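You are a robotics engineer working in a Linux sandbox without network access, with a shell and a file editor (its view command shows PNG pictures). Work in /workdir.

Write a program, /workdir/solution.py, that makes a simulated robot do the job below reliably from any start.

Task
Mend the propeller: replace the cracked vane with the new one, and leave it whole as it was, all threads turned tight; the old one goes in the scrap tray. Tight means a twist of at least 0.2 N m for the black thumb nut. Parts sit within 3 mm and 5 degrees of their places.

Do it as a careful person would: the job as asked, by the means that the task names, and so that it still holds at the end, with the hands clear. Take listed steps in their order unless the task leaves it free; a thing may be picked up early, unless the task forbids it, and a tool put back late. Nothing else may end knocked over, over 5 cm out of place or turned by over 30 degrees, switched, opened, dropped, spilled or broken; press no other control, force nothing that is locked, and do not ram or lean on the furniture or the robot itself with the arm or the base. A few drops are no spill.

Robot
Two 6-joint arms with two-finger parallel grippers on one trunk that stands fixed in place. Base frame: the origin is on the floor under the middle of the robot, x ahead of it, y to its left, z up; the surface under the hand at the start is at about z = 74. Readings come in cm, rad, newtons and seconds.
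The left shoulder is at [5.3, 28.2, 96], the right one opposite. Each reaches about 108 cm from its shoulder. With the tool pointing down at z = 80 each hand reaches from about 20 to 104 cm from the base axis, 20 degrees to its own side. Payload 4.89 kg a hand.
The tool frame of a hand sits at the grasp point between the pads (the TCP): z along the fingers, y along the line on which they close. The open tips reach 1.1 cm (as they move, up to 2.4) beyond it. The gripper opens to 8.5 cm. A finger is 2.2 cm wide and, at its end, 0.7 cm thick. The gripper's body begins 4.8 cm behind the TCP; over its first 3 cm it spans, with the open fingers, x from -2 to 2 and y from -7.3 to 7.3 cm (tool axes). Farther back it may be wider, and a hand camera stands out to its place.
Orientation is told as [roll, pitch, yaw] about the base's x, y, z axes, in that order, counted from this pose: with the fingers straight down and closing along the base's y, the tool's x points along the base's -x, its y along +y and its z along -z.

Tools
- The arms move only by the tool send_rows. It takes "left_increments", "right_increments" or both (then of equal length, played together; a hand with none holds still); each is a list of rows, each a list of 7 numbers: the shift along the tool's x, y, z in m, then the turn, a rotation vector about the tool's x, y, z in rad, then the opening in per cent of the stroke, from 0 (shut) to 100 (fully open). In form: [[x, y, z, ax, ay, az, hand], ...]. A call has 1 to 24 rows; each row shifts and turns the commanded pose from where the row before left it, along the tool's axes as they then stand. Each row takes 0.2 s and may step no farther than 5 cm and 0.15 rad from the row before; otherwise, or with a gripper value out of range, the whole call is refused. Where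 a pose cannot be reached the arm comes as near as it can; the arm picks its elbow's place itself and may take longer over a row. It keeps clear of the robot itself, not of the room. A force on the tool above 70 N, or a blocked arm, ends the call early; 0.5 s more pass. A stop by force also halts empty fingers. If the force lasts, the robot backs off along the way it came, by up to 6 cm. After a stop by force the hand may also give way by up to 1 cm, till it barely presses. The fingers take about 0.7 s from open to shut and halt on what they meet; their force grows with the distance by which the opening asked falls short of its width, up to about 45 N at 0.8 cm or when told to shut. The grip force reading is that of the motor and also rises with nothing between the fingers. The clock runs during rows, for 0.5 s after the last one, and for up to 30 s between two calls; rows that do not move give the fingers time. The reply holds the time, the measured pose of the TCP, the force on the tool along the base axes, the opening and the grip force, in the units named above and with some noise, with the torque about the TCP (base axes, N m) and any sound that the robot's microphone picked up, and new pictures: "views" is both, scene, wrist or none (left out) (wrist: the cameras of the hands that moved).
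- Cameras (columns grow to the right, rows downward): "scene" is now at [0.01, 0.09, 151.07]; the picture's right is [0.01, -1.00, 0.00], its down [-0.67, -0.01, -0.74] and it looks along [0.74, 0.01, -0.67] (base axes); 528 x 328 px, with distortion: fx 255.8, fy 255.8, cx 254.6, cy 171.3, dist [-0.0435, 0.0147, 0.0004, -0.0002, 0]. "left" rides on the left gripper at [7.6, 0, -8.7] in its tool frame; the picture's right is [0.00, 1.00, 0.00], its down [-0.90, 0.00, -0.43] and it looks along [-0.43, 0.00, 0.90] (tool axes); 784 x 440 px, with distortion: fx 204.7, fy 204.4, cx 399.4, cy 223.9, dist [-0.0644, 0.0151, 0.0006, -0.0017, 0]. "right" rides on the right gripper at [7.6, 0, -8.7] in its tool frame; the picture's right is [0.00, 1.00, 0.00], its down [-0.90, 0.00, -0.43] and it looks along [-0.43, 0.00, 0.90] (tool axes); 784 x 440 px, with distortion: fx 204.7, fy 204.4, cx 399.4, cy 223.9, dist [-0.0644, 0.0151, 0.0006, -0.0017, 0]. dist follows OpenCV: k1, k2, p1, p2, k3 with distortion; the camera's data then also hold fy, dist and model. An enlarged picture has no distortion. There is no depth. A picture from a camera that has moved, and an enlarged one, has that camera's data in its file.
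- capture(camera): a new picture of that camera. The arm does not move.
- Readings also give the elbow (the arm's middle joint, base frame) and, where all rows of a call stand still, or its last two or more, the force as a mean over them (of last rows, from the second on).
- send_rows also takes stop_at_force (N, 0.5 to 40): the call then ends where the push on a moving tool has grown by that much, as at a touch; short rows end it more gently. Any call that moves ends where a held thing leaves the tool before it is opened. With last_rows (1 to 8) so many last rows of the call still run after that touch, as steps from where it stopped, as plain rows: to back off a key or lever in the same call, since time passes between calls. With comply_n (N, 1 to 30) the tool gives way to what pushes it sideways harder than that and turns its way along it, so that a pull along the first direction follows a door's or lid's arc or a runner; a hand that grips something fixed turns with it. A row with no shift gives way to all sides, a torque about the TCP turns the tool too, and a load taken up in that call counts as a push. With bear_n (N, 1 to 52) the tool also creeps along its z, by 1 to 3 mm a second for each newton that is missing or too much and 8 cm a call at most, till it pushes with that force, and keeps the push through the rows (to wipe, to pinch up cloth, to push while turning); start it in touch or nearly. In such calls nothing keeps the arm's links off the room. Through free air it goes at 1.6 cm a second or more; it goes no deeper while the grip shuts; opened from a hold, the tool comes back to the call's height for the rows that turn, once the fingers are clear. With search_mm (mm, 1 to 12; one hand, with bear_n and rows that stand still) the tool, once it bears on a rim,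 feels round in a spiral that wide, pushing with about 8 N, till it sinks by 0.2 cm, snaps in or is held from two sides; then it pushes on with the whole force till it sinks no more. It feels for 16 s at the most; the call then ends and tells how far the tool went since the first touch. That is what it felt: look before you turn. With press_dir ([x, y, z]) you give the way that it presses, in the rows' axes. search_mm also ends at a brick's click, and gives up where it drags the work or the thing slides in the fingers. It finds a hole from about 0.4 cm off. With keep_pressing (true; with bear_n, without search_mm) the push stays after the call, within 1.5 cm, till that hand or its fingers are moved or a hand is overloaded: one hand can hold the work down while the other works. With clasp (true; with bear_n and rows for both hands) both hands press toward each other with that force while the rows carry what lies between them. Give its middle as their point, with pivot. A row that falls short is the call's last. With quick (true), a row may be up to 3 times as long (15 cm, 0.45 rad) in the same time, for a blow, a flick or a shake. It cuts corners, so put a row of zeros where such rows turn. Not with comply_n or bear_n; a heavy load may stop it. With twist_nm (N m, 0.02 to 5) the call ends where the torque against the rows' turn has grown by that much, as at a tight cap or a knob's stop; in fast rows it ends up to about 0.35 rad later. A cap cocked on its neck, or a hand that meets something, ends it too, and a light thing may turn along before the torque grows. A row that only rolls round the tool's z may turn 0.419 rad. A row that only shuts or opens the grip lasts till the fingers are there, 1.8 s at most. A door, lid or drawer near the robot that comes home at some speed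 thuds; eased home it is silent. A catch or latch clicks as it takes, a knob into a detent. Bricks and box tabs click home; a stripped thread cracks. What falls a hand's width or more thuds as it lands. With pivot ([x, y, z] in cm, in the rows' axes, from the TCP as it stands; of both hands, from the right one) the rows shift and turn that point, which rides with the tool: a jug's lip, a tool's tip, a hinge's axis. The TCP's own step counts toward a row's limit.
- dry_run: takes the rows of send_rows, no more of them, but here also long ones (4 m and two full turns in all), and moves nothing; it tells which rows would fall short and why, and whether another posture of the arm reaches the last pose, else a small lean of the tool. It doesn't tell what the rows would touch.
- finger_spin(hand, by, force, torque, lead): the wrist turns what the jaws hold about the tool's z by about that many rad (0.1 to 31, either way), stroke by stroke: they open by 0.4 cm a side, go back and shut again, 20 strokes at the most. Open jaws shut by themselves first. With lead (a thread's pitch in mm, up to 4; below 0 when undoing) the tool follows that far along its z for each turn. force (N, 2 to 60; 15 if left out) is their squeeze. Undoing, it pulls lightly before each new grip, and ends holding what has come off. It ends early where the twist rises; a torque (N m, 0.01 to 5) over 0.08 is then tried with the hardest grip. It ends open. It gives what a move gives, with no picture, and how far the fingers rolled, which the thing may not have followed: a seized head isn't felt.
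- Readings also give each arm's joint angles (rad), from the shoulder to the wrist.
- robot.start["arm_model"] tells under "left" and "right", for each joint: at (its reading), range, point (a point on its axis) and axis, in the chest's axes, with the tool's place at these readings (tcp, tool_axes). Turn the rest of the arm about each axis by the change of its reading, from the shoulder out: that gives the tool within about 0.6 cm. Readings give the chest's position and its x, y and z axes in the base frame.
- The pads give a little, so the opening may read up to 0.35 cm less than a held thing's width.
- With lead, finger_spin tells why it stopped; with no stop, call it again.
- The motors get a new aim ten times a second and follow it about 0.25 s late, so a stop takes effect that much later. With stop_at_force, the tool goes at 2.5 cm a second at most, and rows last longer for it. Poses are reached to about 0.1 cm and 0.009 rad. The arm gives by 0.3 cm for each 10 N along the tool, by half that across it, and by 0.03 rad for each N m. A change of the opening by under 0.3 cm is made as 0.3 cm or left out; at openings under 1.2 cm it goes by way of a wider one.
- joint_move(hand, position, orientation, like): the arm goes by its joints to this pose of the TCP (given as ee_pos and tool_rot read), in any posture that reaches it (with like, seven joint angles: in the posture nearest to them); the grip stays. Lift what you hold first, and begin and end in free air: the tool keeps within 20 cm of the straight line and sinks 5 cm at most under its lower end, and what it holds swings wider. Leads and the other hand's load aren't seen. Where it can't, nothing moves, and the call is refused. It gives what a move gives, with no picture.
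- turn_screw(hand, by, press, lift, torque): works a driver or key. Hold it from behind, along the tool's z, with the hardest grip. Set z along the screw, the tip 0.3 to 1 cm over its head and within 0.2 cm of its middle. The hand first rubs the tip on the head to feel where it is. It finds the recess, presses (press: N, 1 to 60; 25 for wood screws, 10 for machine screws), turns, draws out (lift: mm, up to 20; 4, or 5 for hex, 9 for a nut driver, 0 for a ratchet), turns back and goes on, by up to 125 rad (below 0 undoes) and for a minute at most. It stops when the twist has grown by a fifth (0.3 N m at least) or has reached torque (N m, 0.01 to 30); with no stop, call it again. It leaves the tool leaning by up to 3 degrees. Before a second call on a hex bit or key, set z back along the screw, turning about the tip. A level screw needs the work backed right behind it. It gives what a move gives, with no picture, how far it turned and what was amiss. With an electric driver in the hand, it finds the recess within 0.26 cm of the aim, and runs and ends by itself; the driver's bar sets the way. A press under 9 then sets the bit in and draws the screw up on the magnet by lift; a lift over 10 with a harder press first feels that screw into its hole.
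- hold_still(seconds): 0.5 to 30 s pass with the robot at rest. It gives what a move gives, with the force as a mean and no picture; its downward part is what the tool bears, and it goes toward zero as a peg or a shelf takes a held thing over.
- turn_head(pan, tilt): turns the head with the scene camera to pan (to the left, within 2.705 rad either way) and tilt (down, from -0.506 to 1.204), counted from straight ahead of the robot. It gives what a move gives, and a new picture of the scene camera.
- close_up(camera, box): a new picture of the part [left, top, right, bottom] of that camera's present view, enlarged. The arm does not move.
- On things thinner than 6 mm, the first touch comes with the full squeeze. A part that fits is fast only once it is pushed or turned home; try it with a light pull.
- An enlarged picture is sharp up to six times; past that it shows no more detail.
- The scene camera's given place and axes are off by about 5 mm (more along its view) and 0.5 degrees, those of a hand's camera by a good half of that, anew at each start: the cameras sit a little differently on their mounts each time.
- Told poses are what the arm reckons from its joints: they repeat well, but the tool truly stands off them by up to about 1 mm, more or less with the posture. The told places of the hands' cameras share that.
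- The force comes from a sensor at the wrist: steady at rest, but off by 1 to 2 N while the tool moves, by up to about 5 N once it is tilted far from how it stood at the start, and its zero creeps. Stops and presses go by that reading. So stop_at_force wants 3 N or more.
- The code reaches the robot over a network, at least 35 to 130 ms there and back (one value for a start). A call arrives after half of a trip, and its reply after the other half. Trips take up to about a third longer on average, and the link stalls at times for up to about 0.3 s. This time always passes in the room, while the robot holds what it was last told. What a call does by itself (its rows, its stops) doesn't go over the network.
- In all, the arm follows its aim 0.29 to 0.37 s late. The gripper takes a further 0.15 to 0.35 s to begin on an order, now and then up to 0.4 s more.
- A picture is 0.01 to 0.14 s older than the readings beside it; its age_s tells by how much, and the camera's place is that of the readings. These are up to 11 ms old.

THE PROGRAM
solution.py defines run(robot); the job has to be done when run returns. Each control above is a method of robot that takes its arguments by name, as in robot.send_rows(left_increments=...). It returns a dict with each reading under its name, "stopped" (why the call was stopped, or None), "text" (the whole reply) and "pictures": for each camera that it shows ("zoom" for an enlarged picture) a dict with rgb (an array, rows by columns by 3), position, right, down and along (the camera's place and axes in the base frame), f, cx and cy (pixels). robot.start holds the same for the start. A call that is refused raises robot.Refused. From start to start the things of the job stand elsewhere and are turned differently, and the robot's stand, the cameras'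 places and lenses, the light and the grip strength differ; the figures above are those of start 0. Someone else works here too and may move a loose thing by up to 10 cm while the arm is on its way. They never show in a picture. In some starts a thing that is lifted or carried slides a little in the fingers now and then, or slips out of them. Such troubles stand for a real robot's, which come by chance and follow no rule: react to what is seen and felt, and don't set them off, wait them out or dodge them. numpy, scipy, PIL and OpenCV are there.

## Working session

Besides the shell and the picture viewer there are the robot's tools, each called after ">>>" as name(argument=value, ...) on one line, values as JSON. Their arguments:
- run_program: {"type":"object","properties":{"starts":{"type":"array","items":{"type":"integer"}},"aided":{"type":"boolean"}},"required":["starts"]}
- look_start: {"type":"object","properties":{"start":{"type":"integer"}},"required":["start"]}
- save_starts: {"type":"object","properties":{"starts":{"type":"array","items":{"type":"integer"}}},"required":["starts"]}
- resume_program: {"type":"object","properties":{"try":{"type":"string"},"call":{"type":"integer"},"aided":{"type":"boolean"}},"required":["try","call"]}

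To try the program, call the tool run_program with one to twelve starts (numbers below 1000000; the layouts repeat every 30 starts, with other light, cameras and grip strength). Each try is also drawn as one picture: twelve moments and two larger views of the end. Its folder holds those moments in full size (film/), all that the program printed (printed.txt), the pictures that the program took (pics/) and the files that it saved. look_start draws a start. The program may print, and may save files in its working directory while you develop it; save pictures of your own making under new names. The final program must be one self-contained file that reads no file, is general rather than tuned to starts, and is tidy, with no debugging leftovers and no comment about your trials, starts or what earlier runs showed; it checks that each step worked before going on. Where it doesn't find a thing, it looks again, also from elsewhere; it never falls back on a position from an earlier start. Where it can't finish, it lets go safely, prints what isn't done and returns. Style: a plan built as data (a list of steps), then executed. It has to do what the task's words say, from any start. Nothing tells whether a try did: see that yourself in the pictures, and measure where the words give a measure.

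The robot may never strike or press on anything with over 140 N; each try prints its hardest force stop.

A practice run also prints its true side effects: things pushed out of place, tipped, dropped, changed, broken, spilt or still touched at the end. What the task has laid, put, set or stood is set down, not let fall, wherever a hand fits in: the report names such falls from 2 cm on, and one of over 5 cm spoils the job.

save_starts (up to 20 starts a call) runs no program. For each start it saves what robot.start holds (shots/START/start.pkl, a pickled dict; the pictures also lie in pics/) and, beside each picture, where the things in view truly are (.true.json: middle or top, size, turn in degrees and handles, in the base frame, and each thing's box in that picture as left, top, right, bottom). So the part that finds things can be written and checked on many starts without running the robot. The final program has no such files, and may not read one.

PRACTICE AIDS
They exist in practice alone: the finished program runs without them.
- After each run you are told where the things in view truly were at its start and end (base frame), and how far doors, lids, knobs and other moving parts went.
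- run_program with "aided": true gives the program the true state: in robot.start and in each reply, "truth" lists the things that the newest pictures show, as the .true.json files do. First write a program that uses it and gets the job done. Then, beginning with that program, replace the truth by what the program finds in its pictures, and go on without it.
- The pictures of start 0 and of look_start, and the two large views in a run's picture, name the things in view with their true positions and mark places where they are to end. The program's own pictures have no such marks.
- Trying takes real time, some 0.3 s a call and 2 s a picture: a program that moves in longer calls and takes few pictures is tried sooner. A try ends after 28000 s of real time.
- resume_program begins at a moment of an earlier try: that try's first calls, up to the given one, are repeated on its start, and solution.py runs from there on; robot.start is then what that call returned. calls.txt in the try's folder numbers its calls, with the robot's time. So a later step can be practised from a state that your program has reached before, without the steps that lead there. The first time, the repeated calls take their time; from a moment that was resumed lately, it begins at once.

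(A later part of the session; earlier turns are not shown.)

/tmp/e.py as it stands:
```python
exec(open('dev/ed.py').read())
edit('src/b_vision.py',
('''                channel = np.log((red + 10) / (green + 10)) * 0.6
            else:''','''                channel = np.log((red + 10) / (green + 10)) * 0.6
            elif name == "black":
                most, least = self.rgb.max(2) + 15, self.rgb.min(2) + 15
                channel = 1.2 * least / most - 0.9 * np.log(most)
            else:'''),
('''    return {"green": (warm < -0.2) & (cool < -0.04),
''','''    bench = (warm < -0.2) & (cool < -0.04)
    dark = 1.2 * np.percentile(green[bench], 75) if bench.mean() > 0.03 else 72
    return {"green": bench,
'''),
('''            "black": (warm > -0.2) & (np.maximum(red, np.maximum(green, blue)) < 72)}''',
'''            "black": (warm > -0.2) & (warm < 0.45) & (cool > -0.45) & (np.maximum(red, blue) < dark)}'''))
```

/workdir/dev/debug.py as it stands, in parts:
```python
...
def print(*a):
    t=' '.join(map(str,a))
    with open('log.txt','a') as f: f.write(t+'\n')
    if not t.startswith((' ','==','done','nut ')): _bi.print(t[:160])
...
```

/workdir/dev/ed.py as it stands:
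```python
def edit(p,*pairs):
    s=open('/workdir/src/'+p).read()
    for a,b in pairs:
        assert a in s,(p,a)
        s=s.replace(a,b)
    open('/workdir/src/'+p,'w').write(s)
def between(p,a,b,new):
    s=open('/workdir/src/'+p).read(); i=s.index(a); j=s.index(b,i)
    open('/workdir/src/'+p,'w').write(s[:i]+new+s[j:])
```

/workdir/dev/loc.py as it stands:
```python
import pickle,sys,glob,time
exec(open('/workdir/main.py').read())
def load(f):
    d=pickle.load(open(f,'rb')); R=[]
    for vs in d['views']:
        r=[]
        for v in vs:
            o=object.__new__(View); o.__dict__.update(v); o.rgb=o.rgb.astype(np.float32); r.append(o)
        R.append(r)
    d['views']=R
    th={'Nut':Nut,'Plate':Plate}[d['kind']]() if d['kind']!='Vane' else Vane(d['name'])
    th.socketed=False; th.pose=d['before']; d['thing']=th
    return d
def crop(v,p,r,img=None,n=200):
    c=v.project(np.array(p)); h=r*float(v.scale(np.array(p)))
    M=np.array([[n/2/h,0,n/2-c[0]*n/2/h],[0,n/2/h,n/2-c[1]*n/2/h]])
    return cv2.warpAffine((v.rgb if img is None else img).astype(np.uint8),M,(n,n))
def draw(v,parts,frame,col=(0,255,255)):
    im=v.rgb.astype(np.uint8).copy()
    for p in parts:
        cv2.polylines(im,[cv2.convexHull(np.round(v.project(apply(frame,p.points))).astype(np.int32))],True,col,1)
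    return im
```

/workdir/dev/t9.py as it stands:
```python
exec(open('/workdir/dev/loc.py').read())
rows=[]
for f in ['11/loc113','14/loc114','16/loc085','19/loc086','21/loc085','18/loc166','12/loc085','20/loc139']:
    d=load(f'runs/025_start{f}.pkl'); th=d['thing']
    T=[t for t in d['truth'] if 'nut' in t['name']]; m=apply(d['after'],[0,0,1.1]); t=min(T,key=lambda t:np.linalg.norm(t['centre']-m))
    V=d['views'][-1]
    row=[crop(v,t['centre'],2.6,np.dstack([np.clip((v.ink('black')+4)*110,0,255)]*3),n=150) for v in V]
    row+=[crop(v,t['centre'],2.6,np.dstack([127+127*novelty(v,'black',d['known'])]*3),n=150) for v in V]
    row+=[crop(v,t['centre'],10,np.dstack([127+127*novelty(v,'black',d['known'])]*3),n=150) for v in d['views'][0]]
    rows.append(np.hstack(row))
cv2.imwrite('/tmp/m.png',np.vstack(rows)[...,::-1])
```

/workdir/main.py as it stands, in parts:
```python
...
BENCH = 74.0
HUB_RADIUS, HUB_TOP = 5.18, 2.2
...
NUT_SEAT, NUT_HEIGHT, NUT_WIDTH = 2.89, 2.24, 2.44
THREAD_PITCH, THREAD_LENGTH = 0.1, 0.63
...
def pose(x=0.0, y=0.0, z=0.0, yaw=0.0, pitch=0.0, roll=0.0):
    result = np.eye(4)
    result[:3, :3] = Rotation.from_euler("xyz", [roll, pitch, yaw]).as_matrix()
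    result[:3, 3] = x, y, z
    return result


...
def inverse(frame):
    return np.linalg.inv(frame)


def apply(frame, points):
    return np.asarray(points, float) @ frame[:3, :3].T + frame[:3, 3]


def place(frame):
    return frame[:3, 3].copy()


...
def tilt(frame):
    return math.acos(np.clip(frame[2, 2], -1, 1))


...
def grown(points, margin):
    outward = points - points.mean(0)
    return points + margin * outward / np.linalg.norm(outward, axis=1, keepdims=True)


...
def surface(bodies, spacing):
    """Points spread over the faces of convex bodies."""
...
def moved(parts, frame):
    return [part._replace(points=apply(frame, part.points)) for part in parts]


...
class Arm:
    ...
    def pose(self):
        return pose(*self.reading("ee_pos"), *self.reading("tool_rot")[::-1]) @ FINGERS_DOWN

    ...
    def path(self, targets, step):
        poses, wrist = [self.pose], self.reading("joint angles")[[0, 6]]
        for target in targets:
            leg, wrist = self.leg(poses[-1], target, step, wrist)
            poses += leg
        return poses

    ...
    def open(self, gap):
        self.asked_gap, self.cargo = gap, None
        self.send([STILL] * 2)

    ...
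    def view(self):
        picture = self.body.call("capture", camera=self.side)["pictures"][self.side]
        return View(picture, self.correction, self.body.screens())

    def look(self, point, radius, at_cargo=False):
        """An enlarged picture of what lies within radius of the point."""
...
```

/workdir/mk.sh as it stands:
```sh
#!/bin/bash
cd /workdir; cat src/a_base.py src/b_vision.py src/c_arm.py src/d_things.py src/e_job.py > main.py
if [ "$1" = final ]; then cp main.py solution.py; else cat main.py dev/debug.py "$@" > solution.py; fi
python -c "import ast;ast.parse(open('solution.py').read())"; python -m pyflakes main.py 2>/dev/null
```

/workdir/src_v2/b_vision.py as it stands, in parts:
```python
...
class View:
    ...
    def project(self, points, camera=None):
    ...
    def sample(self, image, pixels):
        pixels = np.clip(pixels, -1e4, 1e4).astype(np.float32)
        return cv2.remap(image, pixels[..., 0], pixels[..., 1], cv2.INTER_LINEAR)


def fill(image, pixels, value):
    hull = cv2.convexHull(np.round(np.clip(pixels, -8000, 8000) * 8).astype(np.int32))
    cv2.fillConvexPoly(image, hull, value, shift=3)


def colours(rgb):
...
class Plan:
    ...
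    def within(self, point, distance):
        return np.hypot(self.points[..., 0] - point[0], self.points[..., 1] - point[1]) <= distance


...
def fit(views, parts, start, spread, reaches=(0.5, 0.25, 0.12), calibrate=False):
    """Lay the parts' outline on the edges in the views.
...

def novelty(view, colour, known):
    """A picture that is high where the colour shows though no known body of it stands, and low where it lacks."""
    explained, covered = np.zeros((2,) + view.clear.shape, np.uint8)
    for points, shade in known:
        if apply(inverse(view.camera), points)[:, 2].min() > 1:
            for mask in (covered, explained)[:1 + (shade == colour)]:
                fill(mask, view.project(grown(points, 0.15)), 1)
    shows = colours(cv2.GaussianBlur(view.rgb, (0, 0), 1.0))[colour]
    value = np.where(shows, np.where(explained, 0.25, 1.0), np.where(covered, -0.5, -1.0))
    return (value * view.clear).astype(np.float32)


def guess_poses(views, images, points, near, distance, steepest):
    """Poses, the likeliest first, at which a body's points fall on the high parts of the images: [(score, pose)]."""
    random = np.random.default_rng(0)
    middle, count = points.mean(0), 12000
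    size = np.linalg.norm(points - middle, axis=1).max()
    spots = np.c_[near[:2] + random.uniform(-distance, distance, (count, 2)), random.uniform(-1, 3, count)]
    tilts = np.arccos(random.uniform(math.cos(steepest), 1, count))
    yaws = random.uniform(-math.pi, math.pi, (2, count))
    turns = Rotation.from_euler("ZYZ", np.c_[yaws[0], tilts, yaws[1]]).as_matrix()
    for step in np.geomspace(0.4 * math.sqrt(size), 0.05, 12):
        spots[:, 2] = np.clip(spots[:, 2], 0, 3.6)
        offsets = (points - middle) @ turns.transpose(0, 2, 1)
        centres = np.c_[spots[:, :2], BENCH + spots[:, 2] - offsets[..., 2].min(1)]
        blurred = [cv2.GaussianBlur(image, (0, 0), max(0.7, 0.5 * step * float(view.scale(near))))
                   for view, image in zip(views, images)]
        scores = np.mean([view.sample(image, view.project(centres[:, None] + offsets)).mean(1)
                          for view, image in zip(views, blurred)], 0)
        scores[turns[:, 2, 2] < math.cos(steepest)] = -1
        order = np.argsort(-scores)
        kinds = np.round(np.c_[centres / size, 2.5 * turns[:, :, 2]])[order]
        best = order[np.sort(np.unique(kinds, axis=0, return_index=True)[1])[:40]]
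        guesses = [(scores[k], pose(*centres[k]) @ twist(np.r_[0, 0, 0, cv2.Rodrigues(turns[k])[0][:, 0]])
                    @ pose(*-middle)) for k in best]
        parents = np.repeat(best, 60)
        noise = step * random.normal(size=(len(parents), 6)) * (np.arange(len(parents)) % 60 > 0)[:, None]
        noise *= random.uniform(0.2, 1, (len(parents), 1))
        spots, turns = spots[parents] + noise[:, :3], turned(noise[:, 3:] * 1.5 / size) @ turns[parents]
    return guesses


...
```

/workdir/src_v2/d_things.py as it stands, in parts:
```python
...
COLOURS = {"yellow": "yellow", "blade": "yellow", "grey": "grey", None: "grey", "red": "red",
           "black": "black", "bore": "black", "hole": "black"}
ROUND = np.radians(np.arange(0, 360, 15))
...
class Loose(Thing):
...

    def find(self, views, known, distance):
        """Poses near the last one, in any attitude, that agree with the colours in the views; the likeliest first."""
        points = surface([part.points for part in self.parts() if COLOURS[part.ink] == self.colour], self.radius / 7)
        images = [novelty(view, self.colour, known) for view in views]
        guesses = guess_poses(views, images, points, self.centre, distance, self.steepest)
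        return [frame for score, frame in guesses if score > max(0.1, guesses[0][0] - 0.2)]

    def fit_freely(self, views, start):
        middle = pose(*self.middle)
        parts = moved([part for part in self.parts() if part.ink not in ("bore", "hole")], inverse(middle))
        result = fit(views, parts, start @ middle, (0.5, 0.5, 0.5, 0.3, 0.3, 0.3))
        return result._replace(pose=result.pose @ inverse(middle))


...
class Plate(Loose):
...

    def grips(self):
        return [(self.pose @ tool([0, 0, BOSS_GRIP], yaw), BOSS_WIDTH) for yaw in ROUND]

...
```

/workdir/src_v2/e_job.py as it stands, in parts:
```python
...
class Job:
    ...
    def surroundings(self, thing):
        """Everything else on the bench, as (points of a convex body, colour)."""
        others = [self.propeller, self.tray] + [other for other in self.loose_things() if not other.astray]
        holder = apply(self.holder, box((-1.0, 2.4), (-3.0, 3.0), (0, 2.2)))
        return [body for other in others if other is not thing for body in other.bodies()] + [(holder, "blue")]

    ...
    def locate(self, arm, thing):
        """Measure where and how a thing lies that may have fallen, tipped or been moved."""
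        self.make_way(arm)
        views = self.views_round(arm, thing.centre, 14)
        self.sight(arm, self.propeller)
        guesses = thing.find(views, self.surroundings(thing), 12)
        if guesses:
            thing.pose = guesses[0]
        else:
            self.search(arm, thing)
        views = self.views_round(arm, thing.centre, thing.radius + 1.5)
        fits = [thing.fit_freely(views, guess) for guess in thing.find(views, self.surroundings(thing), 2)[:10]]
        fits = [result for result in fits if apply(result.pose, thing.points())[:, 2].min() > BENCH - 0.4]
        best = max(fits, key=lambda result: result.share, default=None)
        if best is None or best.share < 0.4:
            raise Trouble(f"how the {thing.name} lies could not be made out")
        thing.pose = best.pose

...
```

View /tmp/m.png

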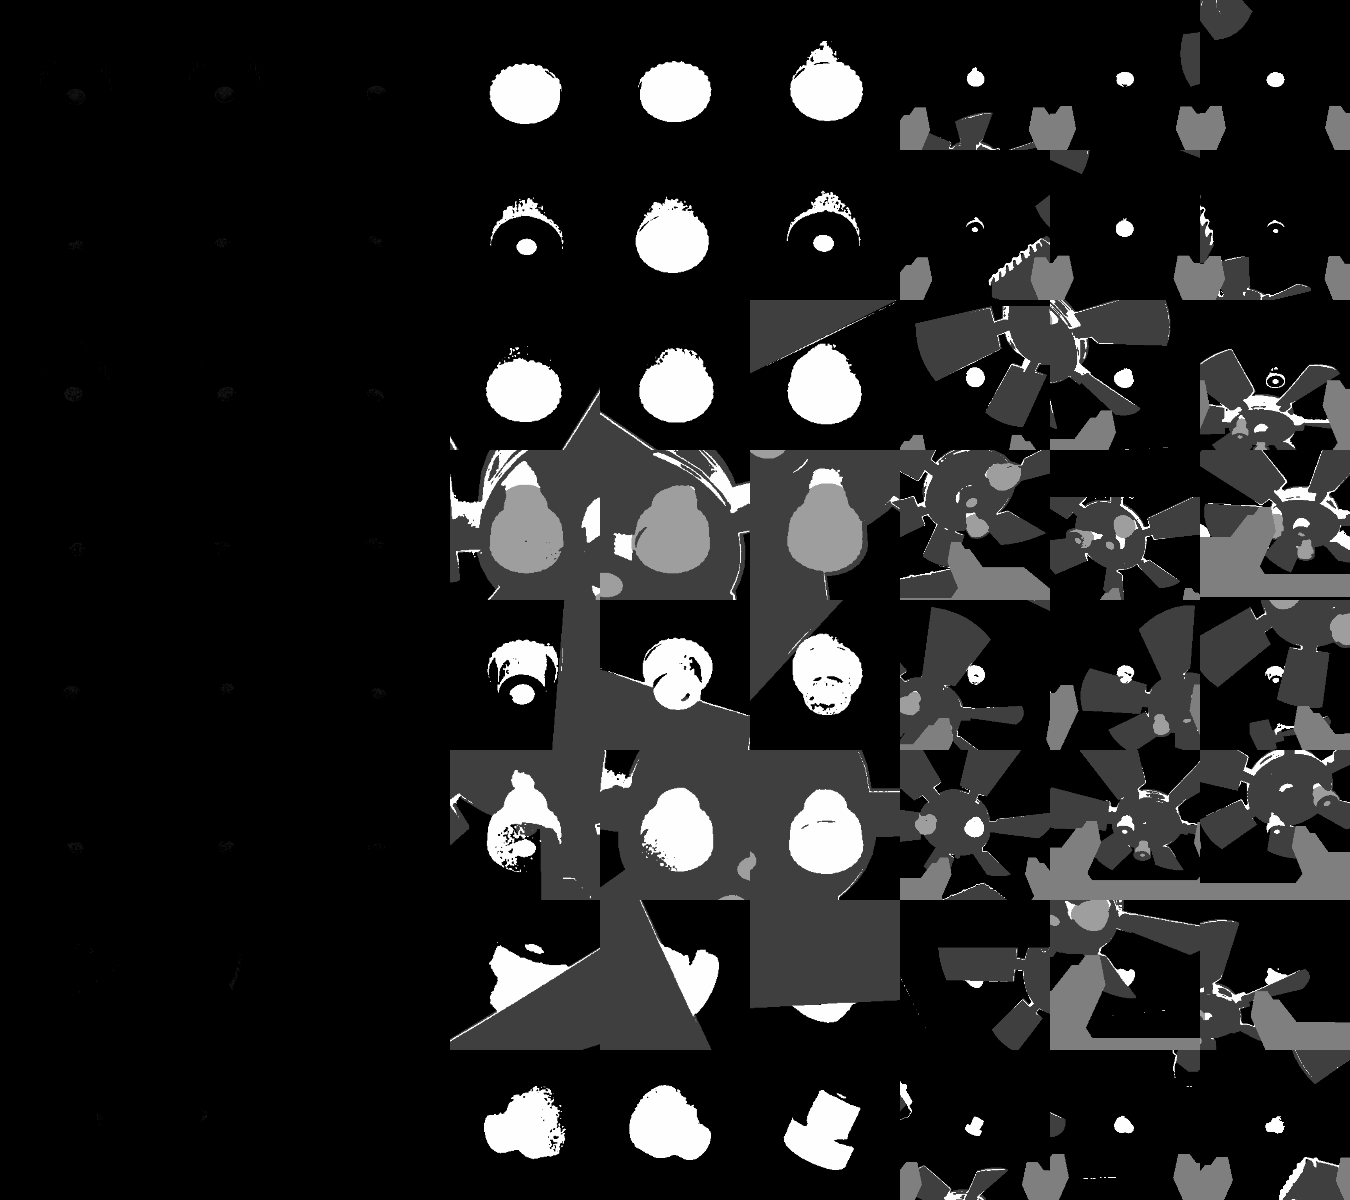

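```bash
cd /workdir; sed -i "s#'src/b_vision.py'#'b_vision.py'#" /tmp/e.py; python /tmp/e.py; ./mk.sh; python dev/t9.py
```

```text
(no output)
```

View /tmp/m.png

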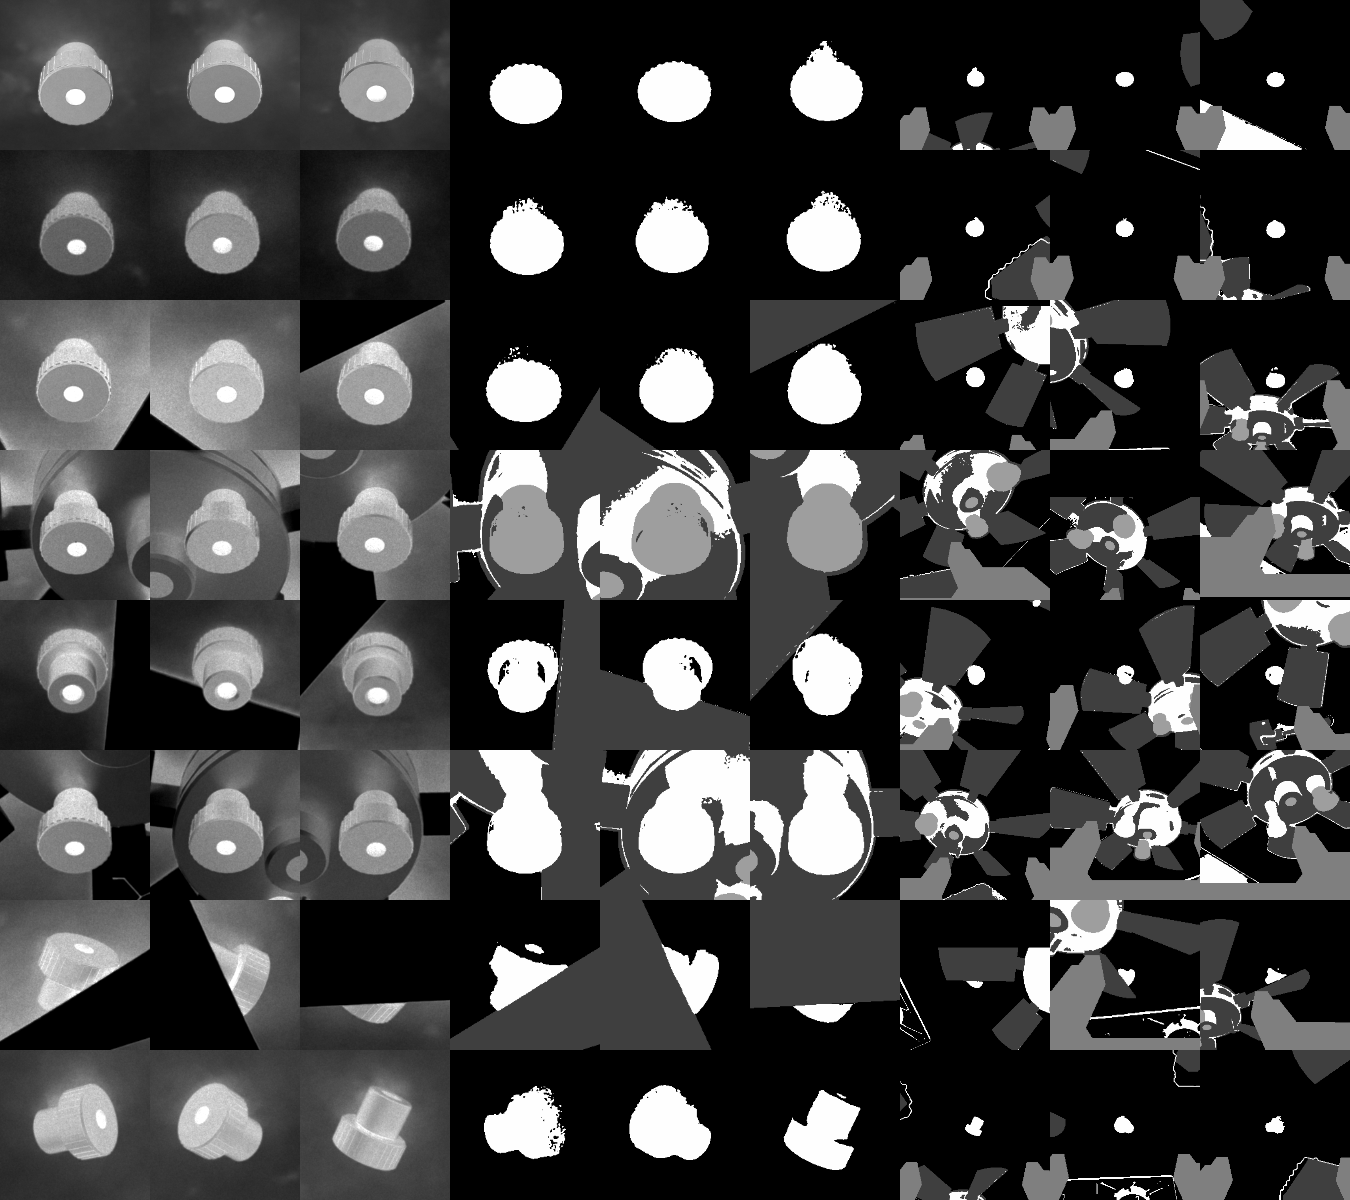

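```bash
cd /workdir; cat > /tmp/e.py <<'E'
exec(open('dev/ed.py').read())
edit('b_vision.py',
('''                most, least = self.rgb.max(2) + 15, self.rgb.min(2) + 15
                channel = 1.2 * least / most - 0.9 * np.log(most)
''','''                most, least = self.rgb.max(2) + 12, self.rgb.min(2) + 12
                channel = 1.5 * least / most - 0.9 * np.log(most)
'''),
('''    dark = 1.2 * np.percentile(green[bench], 75) if bench.mean() > 0.03 else 72
''','''    dark, neutral = (1.2 * np.percentile(green[bench], 75), 0.55 * np.median(warm[bench])) if bench.any() else (72, -0.2)
'''),
('''(warm > -0.2) & (warm < 0.45)''','''(warm > neutral) & (warm < 0.45)'''))
between('b_vision.py','def novelty(','def guess_poses(','''def novelty(view, colour, known, bench):
    """A picture that is high where the colour shows though no known body of it stands, and low where it lacks.

    known lists (points of a convex body, colour); bench is the map on which "open" marks where to look.
    """
    areas = {shade: np.zeros_like(view.clear) for shade in ("yellow", "grey", "black", "red", "blue")}
    for points, shade in known:
        if apply(inverse(view.camera), points)[:, 2].min() > 1:
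            fill(areas[shade], view.project(grown(points, 0.15)), 1)
    covered, hub = np.any(list(areas.values()), 0), areas["grey"] > 0
    rgb = cv2.GaussianBlur(view.rgb, (0, 0), 1.0)
    shows = colours(rgb)[colour]
    if colour == "black" and hub.any():
        shows &= ~hub | (rgb[..., 1] < 0.6 * np.percentile(rgb[..., 1][hub], 75))
    pixels = np.dstack(np.indices(view.clear.shape)[::-1])
    rays = np.dstack([(pixels - view.centre) / view.focal, np.ones(view.clear.shape)]) @ view.camera[:3, :3].T
    ground = place(view.camera) + rays * (BENCH - view.camera[2, 3]) / np.minimum(rays[..., 2:], -0.01)
    searched = view.sample(bench.open, ((ground[..., :2] - bench.corner) * bench.scale)[..., ::-1]) > 0
    value = np.where(shows, (searched | covered) & (areas[colour] == 0), np.where(covered, -0.35, -1.0))
    return (value * view.clear).astype(np.float32)


''')
edit('d_things.py',
('''    def find(self, views, known, distance):
        """Poses near the last one, in any attitude, that agree with the colours in the views; the likeliest first."""
        points = surface([part.points for part in self.parts() if COLOURS[part.ink] == self.colour], self.radius / 7)
        images = [novelty(view, self.colour, known) for view in views]
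        guesses = guess_poses(views, images, points, self.centre, distance, self.steepest)
        return [frame for score, frame in guesses if score > max(0.1, guesses[0][0] - 0.2)]

    def fit_freely(self, views, start):
        middle = pose(*self.middle)
        parts = moved([part for part in self.parts() if part.ink not in ("bore", "hole")], inverse(middle))
        result = fit(views, parts, start @ middle, (0.5, 0.5, 0.5, 0.3, 0.3, 0.3))
        return result._replace(pose=result.pose @ inverse(middle))
''','''    def find(self, views, images, distance):
        """Poses near the last one, in any attitude, that agree with the views' novelty; the likeliest first."""
        points = surface([part.points for part in self.parts() if COLOURS[part.ink] == self.colour], self.radius / 7)
        guesses = guess_poses(views, images, points, self.centre, distance, self.steepest)
        return [frame for score, frame in guesses if score > max(0.08, guesses[0][0] - 0.2)]

    def rests(self, guess):
        """Poses close to the guess in which the thing would lie by itself."""
        return []

    def fit_lying(self, views, start, spread):
        """Fit the outline in all the views, with the spread told about its middle along the base's axes."""
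        pivot = pose(*apply(start, self.middle))
        parts = moved([part for part in self.parts() if part.ink not in ("bore", "hole")], inverse(pivot) @ start)
        result = fit(views, parts, pivot, spread)
        return result._replace(pose=result.pose @ inverse(pivot) @ start)

    def make_out(self, views, guesses):
        """The best fit to the views; a resting pose is preferred to a leaning one."""
        fits = [self.fit_lying(views, start, (0.5, 0.5, 0.05, 0.02, 0.02, 0.3)) for start in self.rests(guesses[0])]
        for start in guesses[:6] + [result.pose for result in sorted(fits, key=lambda result: -result.share)[:2]]:
            result = self.fit_lying(views, start, (0.5, 0.5, 0.5, 0.3, 0.3, 0.3))
            if apply(result.pose, self.points())[:, 2].min() > BENCH - 0.4:
                fits.append(result._replace(share=result.share - 0.08))
        return max(fits, key=lambda result: result.share, default=None)
'''),
('''    def grips(self):
        """Across the head''','''    def rests(self, guess):
        """On either end or on its side, on the bench or on top of the propeller."""
        middle, poses = apply(guess, self.middle), []
        on_end = [pose(), pose(pitch=math.pi)]
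        for attitude in on_end + [pose(yaw=yaw, pitch=pitch) for yaw in ROUND[::3] for pitch in (1.27, math.pi / 2)]:
            centred = attitude @ pose(*-np.array(self.middle))
            low = apply(centred, self.points())[:, 2].min()
            levels = np.array([0, HUB_TOP, NUT_SEAT, NUT_SEAT + THREAD_LENGTH]) + BENCH - low
            poses.append(pose(*middle[:2], levels[abs(levels - middle[2]).argmin()]) @ centred)
        return poses

    def grips(self):
        """Across the head'''))
edit('e_job.py',('''        guesses = thing.find(views, self.surroundings(thing), 12)''','''        guesses = thing.find(views, self.surroundings(thing), 12) '''))
E
python /tmp/e.py; ./mk.sh
cat >> dev/loc.py <<'E'
def bench_of(f,d):
    import os
    st=pickle.load(open(os.path.dirname(f)+'/state01.pkl','rb'))['job']
    b=object.__new__(Plan); b.__dict__.update(st['bench'][2])
    top=cv2.morphologyEx(b.colour['green'].astype(np.uint8),cv2.MORPH_CLOSE,np.ones((3,3),np.uint8))>0
    top|=b.within(place(st['propeller'][2]['pose']),19)|b.within(place(st['holder']),13)
    b.open=top.astype(np.uint8); return b
E
cat > dev/t10.py <<'E'
exec(open('/workdir/dev/loc.py').read())
fs=sys.argv[1:]
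for f in fs:
    d=load(f); th=d['thing']; b=bench_of(f,d); t0=time.time()
    T=[t for t in d['truth'] if t['name'][-4:]==th.name[-4:]]
    known=d['known']
    def report(P):
        pts=th.points(); m=apply(P,(pts.max(0)+pts.min(0))/2); t=min(T,key=lambda t:np.linalg.norm(t['centre']-m)) if T else dict(centre=m*0,tilt=0)
        return '%s t%.0f (true %s t%.0f) e%.2f'%(m.round(1).tolist(),np.degrees(tilt(P)),t['centre'],t['tilt'],np.linalg.norm(t['centre']-m))
    V=d['views'][0]; im=[novelty(v,th.colour,known,b) for v in V]
    pts=surface([p.points for p in th.parts() if COLOURS[p.ink]==th.colour],th.radius/7)
    g=guess_poses(V,im,pts,th.centre,12,th.steepest)
    out='%s R1 %.2f %s'%(f[9:],g[0][0],report(g[0][1]))
    if len(d['views'])>1:
        V=d['views'][1]; im=[novelty(v,th.colour,known,b) for v in V]; th.pose=d['after']
        g=th.find(V,im,2.5)
        r=th.make_out(V,g) if g else None
        out+='\n      R2 '+('none' if r is None else '%.2f %s'%(r.share,report(r.pose)))
    print(out,'%.0fs'%(time.time()-t0),flush=True)
E
R=runs/025_start; (python dev/t10.py ${R}11/loc{086,113,138}.pkl ${R}12/loc{085,100}.pkl ${R}14/loc{086,114}.pkl ${R}16/loc{085,112,139,190,217,232}.pkl > /tmp/a.txt &  python dev/t10.py ${R}18/loc{085,166,192,220,235}.pkl ${R}19/loc{086,101}.pkl ${R}20/loc{085,111,139,166}.pkl ${R}21/loc{085,100}.pkl > /tmp/b.txt; wait); cat /tmp/a.txt /tmp/b.txt
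```

```text
start11/loc086.pkl R1 0.88 [83.4, 6.6, 78.4] t149 (true [83.4, 6.8, 78.1] t0) e0.37
      R2 0.98 [83.4, 6.7, 78.1] t1 (true [83.4, 6.8, 78.1] t0) e0.11 4s
start11/loc113.pkl R1 0.71 [72.1, -16.1, 75.6] t153 (true [72.1, -16.0, 75.1] t0) e0.47
      R2 1.00 [72.0, -16.0, 75.2] t1 (true [72.1, -16.0, 75.1] t0) e0.11 4s
start11/loc138.pkl R1 0.46 [71.5, -16.1, 75.1] t176 (true [71.6, -16.1, 75.1] t73) e0.11
      R2 none 2s
start12/loc085.pkl R1 0.47 [83.4, 9.8, 75.3] t13 (true [84.1, 9.0, 78.0] t0) e2.89
      R2 0.48 [95.4, 7.6, 75.2] t91 (true [95.5, 7.6, 75.2] t90) e0.14 4s
start12/loc100.pkl R1 0.29 [84.6, 6.2, 76.6] t151 (true [84.1, 9.0, 78.0] t0) e3.18
      R2 0.19 [83.7, 9.6, 75.1] t72 (true [84.1, 9.0, 78.0] t0) e2.96 4s
start14/loc086.pkl R1 0.92 [84.0, 11.2, 79.0] t153 (true [83.8, 11.4, 78.6] t0) e0.46
      R2 1.00 [83.8, 11.4, 78.7] t0 (true [83.8, 11.4, 78.6] t0) e0.08 4s
start14/loc114.pkl R1 0.76 [93.6, 30.3, 75.6] t154 (true [93.5, 30.5, 75.1] t0) e0.54
      R2 1.00 [93.5, 30.4, 75.2] t0 (true [93.5, 30.5, 75.1] t0) e0.13 4s
start16/loc085.pkl R1 0.82 [90.3, 13.0, 75.6] t142 (true [90.2, 13.1, 75.1] t0) e0.52
      R2 0.97 [90.2, 13.2, 75.2] t1 (true [90.2, 13.1, 75.1] t0) e0.10 4s
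start16/loc112.pkl R1 0.72 [91.8, 26.1, 75.2] t10 (true [92.0, 25.8, 75.1] t73) e0.42
      R2 0.99 [92.0, 25.9, 75.2] t72 (true [92.0, 25.8, 75.1] t73) e0.10 4s
start16/loc139.pkl R1 0.77 [91.6, 26.7, 75.6] t146 (true [91.5, 26.7, 75.1] t0) e0.46
      R2 1.00 [91.5, 26.7, 75.2] t1 (true [91.5, 26.7, 75.1] t0) e0.08 4s
start16/loc190.pkl R1 0.83 [76.6, 13.7, 75.7] t146 (true [76.4, 13.7, 75.1] t0) e0.60
      R2 0.99 [76.4, 13.8, 75.2] t0 (true [76.4, 13.7, 75.1] t0) e0.11 4s
start16/loc217.pkl R1 0.73 [69.0, 21.5, 75.6] t154 (true [69.0, 21.4, 75.1] t0) e0.51
      R2 0.16 [81.9, 9.1, 75.0] t73 (true [82.0, 1.3, 78.0] t0) e8.35 4s
start16/loc232.pkl R1 0.31 [68.9, 21.5, 75.6] t143 (true [69.0, 21.4, 75.1] t0) e0.50
      R2 1.00 [69.0, 21.5, 75.2] t0 (true [69.0, 21.4, 75.1] t0) e0.12 4s
start18/loc085.pkl R1 0.55 [80.9, 5.4, 75.2] t79 (true [77.7, -0.8, 78.0] t0) e7.54
      R2 1.00 [94.6, 7.0, 75.2] t90 (true [94.6, 6.9, 75.2] t90) e0.07 4s
start18/loc166.pkl R1 0.86 [78.0, -0.5, 78.6] t144 (true [77.8, -0.7, 78.6] t0) e0.31
      R2 1.00 [77.8, -0.7, 78.7] t0 (true [77.8, -0.7, 78.6] t0) e0.08 4s
start18/loc192.pkl R1 0.76 [70.7, -18.9, 75.6] t144 (true [70.6, -18.8, 75.1] t0) e0.52
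      R2 1.00 [70.6, -18.8, 75.2] t0 (true [70.6, -18.8, 75.1] t0) e0.08 4s
start18/loc220.pkl R1 0.67 [70.5, -19.1, 75.2] t174 (true [70.5, -19.3, 75.1] t73) e0.20
      R2 none 2s
start18/loc235.pkl R1 0.83 [70.4, -19.0, 75.3] t61 (true [70.5, -19.3, 75.1] t73) e0.38
      R2 0.99 [70.5, -19.2, 75.2] t73 (true [70.5, -19.3, 75.1] t73) e0.09 4s
start19/loc086.pkl R1 0.32 [93.7, -2.4, 76.5] t65 (true [98.3, 6.8, 75.1] t73) e10.41
      R2 0.21 [75.7, 10.9, 75.1] t1 (true [75.3, 10.3, 78.0] t0) e2.95 4s
start19/loc101.pkl R1 0.42 [75.2, 11.0, 75.5] t12 (true [75.3, 10.3, 78.0] t0) e2.61
      R2 0.22 [75.0, 11.0, 76.1] t9 (true [75.3, 10.3, 78.0] t0) e2.02 4s
start20/loc085.pkl R1 0.92 [83.5, 1.4, 78.8] t143 (true [83.6, 1.4, 78.6] t0) e0.26
      R2 0.99 [83.6, 1.4, 78.6] t0 (true [83.6, 1.4, 78.6] t0) e0.05 4s
start20/loc111.pkl R1 0.75 [91.6, 19.9, 75.6] t146 (true [91.5, 20.0, 75.1] t0) e0.49
      R2 1.00 [91.5, 20.0, 75.2] t0 (true [91.5, 20.0, 75.1] t0) e0.11 4s
start20/loc139.pkl R1 0.69 [91.2, 19.4, 75.2] t8 (true [91.4, 19.7, 75.1] t73) e0.32
      R2 1.00 [91.5, 19.7, 75.2] t73 (true [91.4, 19.7, 75.1] t73) e0.09 4s
start20/loc166.pkl R1 0.74 [91.2, 20.7, 75.6] t145 (true [91.0, 20.8, 75.1] t0) e0.50
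      R2 0.99 [91.1, 20.8, 75.2] t1 (true [91.0, 20.8, 75.1] t0) e0.13 4s
start21/loc085.pkl R1 0.77 [84.9, -27.9, 75.1] t0 (true [84.9, -27.9, 75.1] t180) e0.06
      R2 0.97 [84.8, -27.8, 75.1] t180 (true [84.9, -27.9, 75.1] t180) e0.13 4s
start21/loc100.pkl R1 0.77 [84.8, -27.9, 75.2] t4 (true [84.9, -27.9, 75.1] t180) e0.13
      R2 0.98 [84.8, -27.8, 75.1] t180 (true [84.9, -27.9, 75.1] t180) e0.13 4s
```

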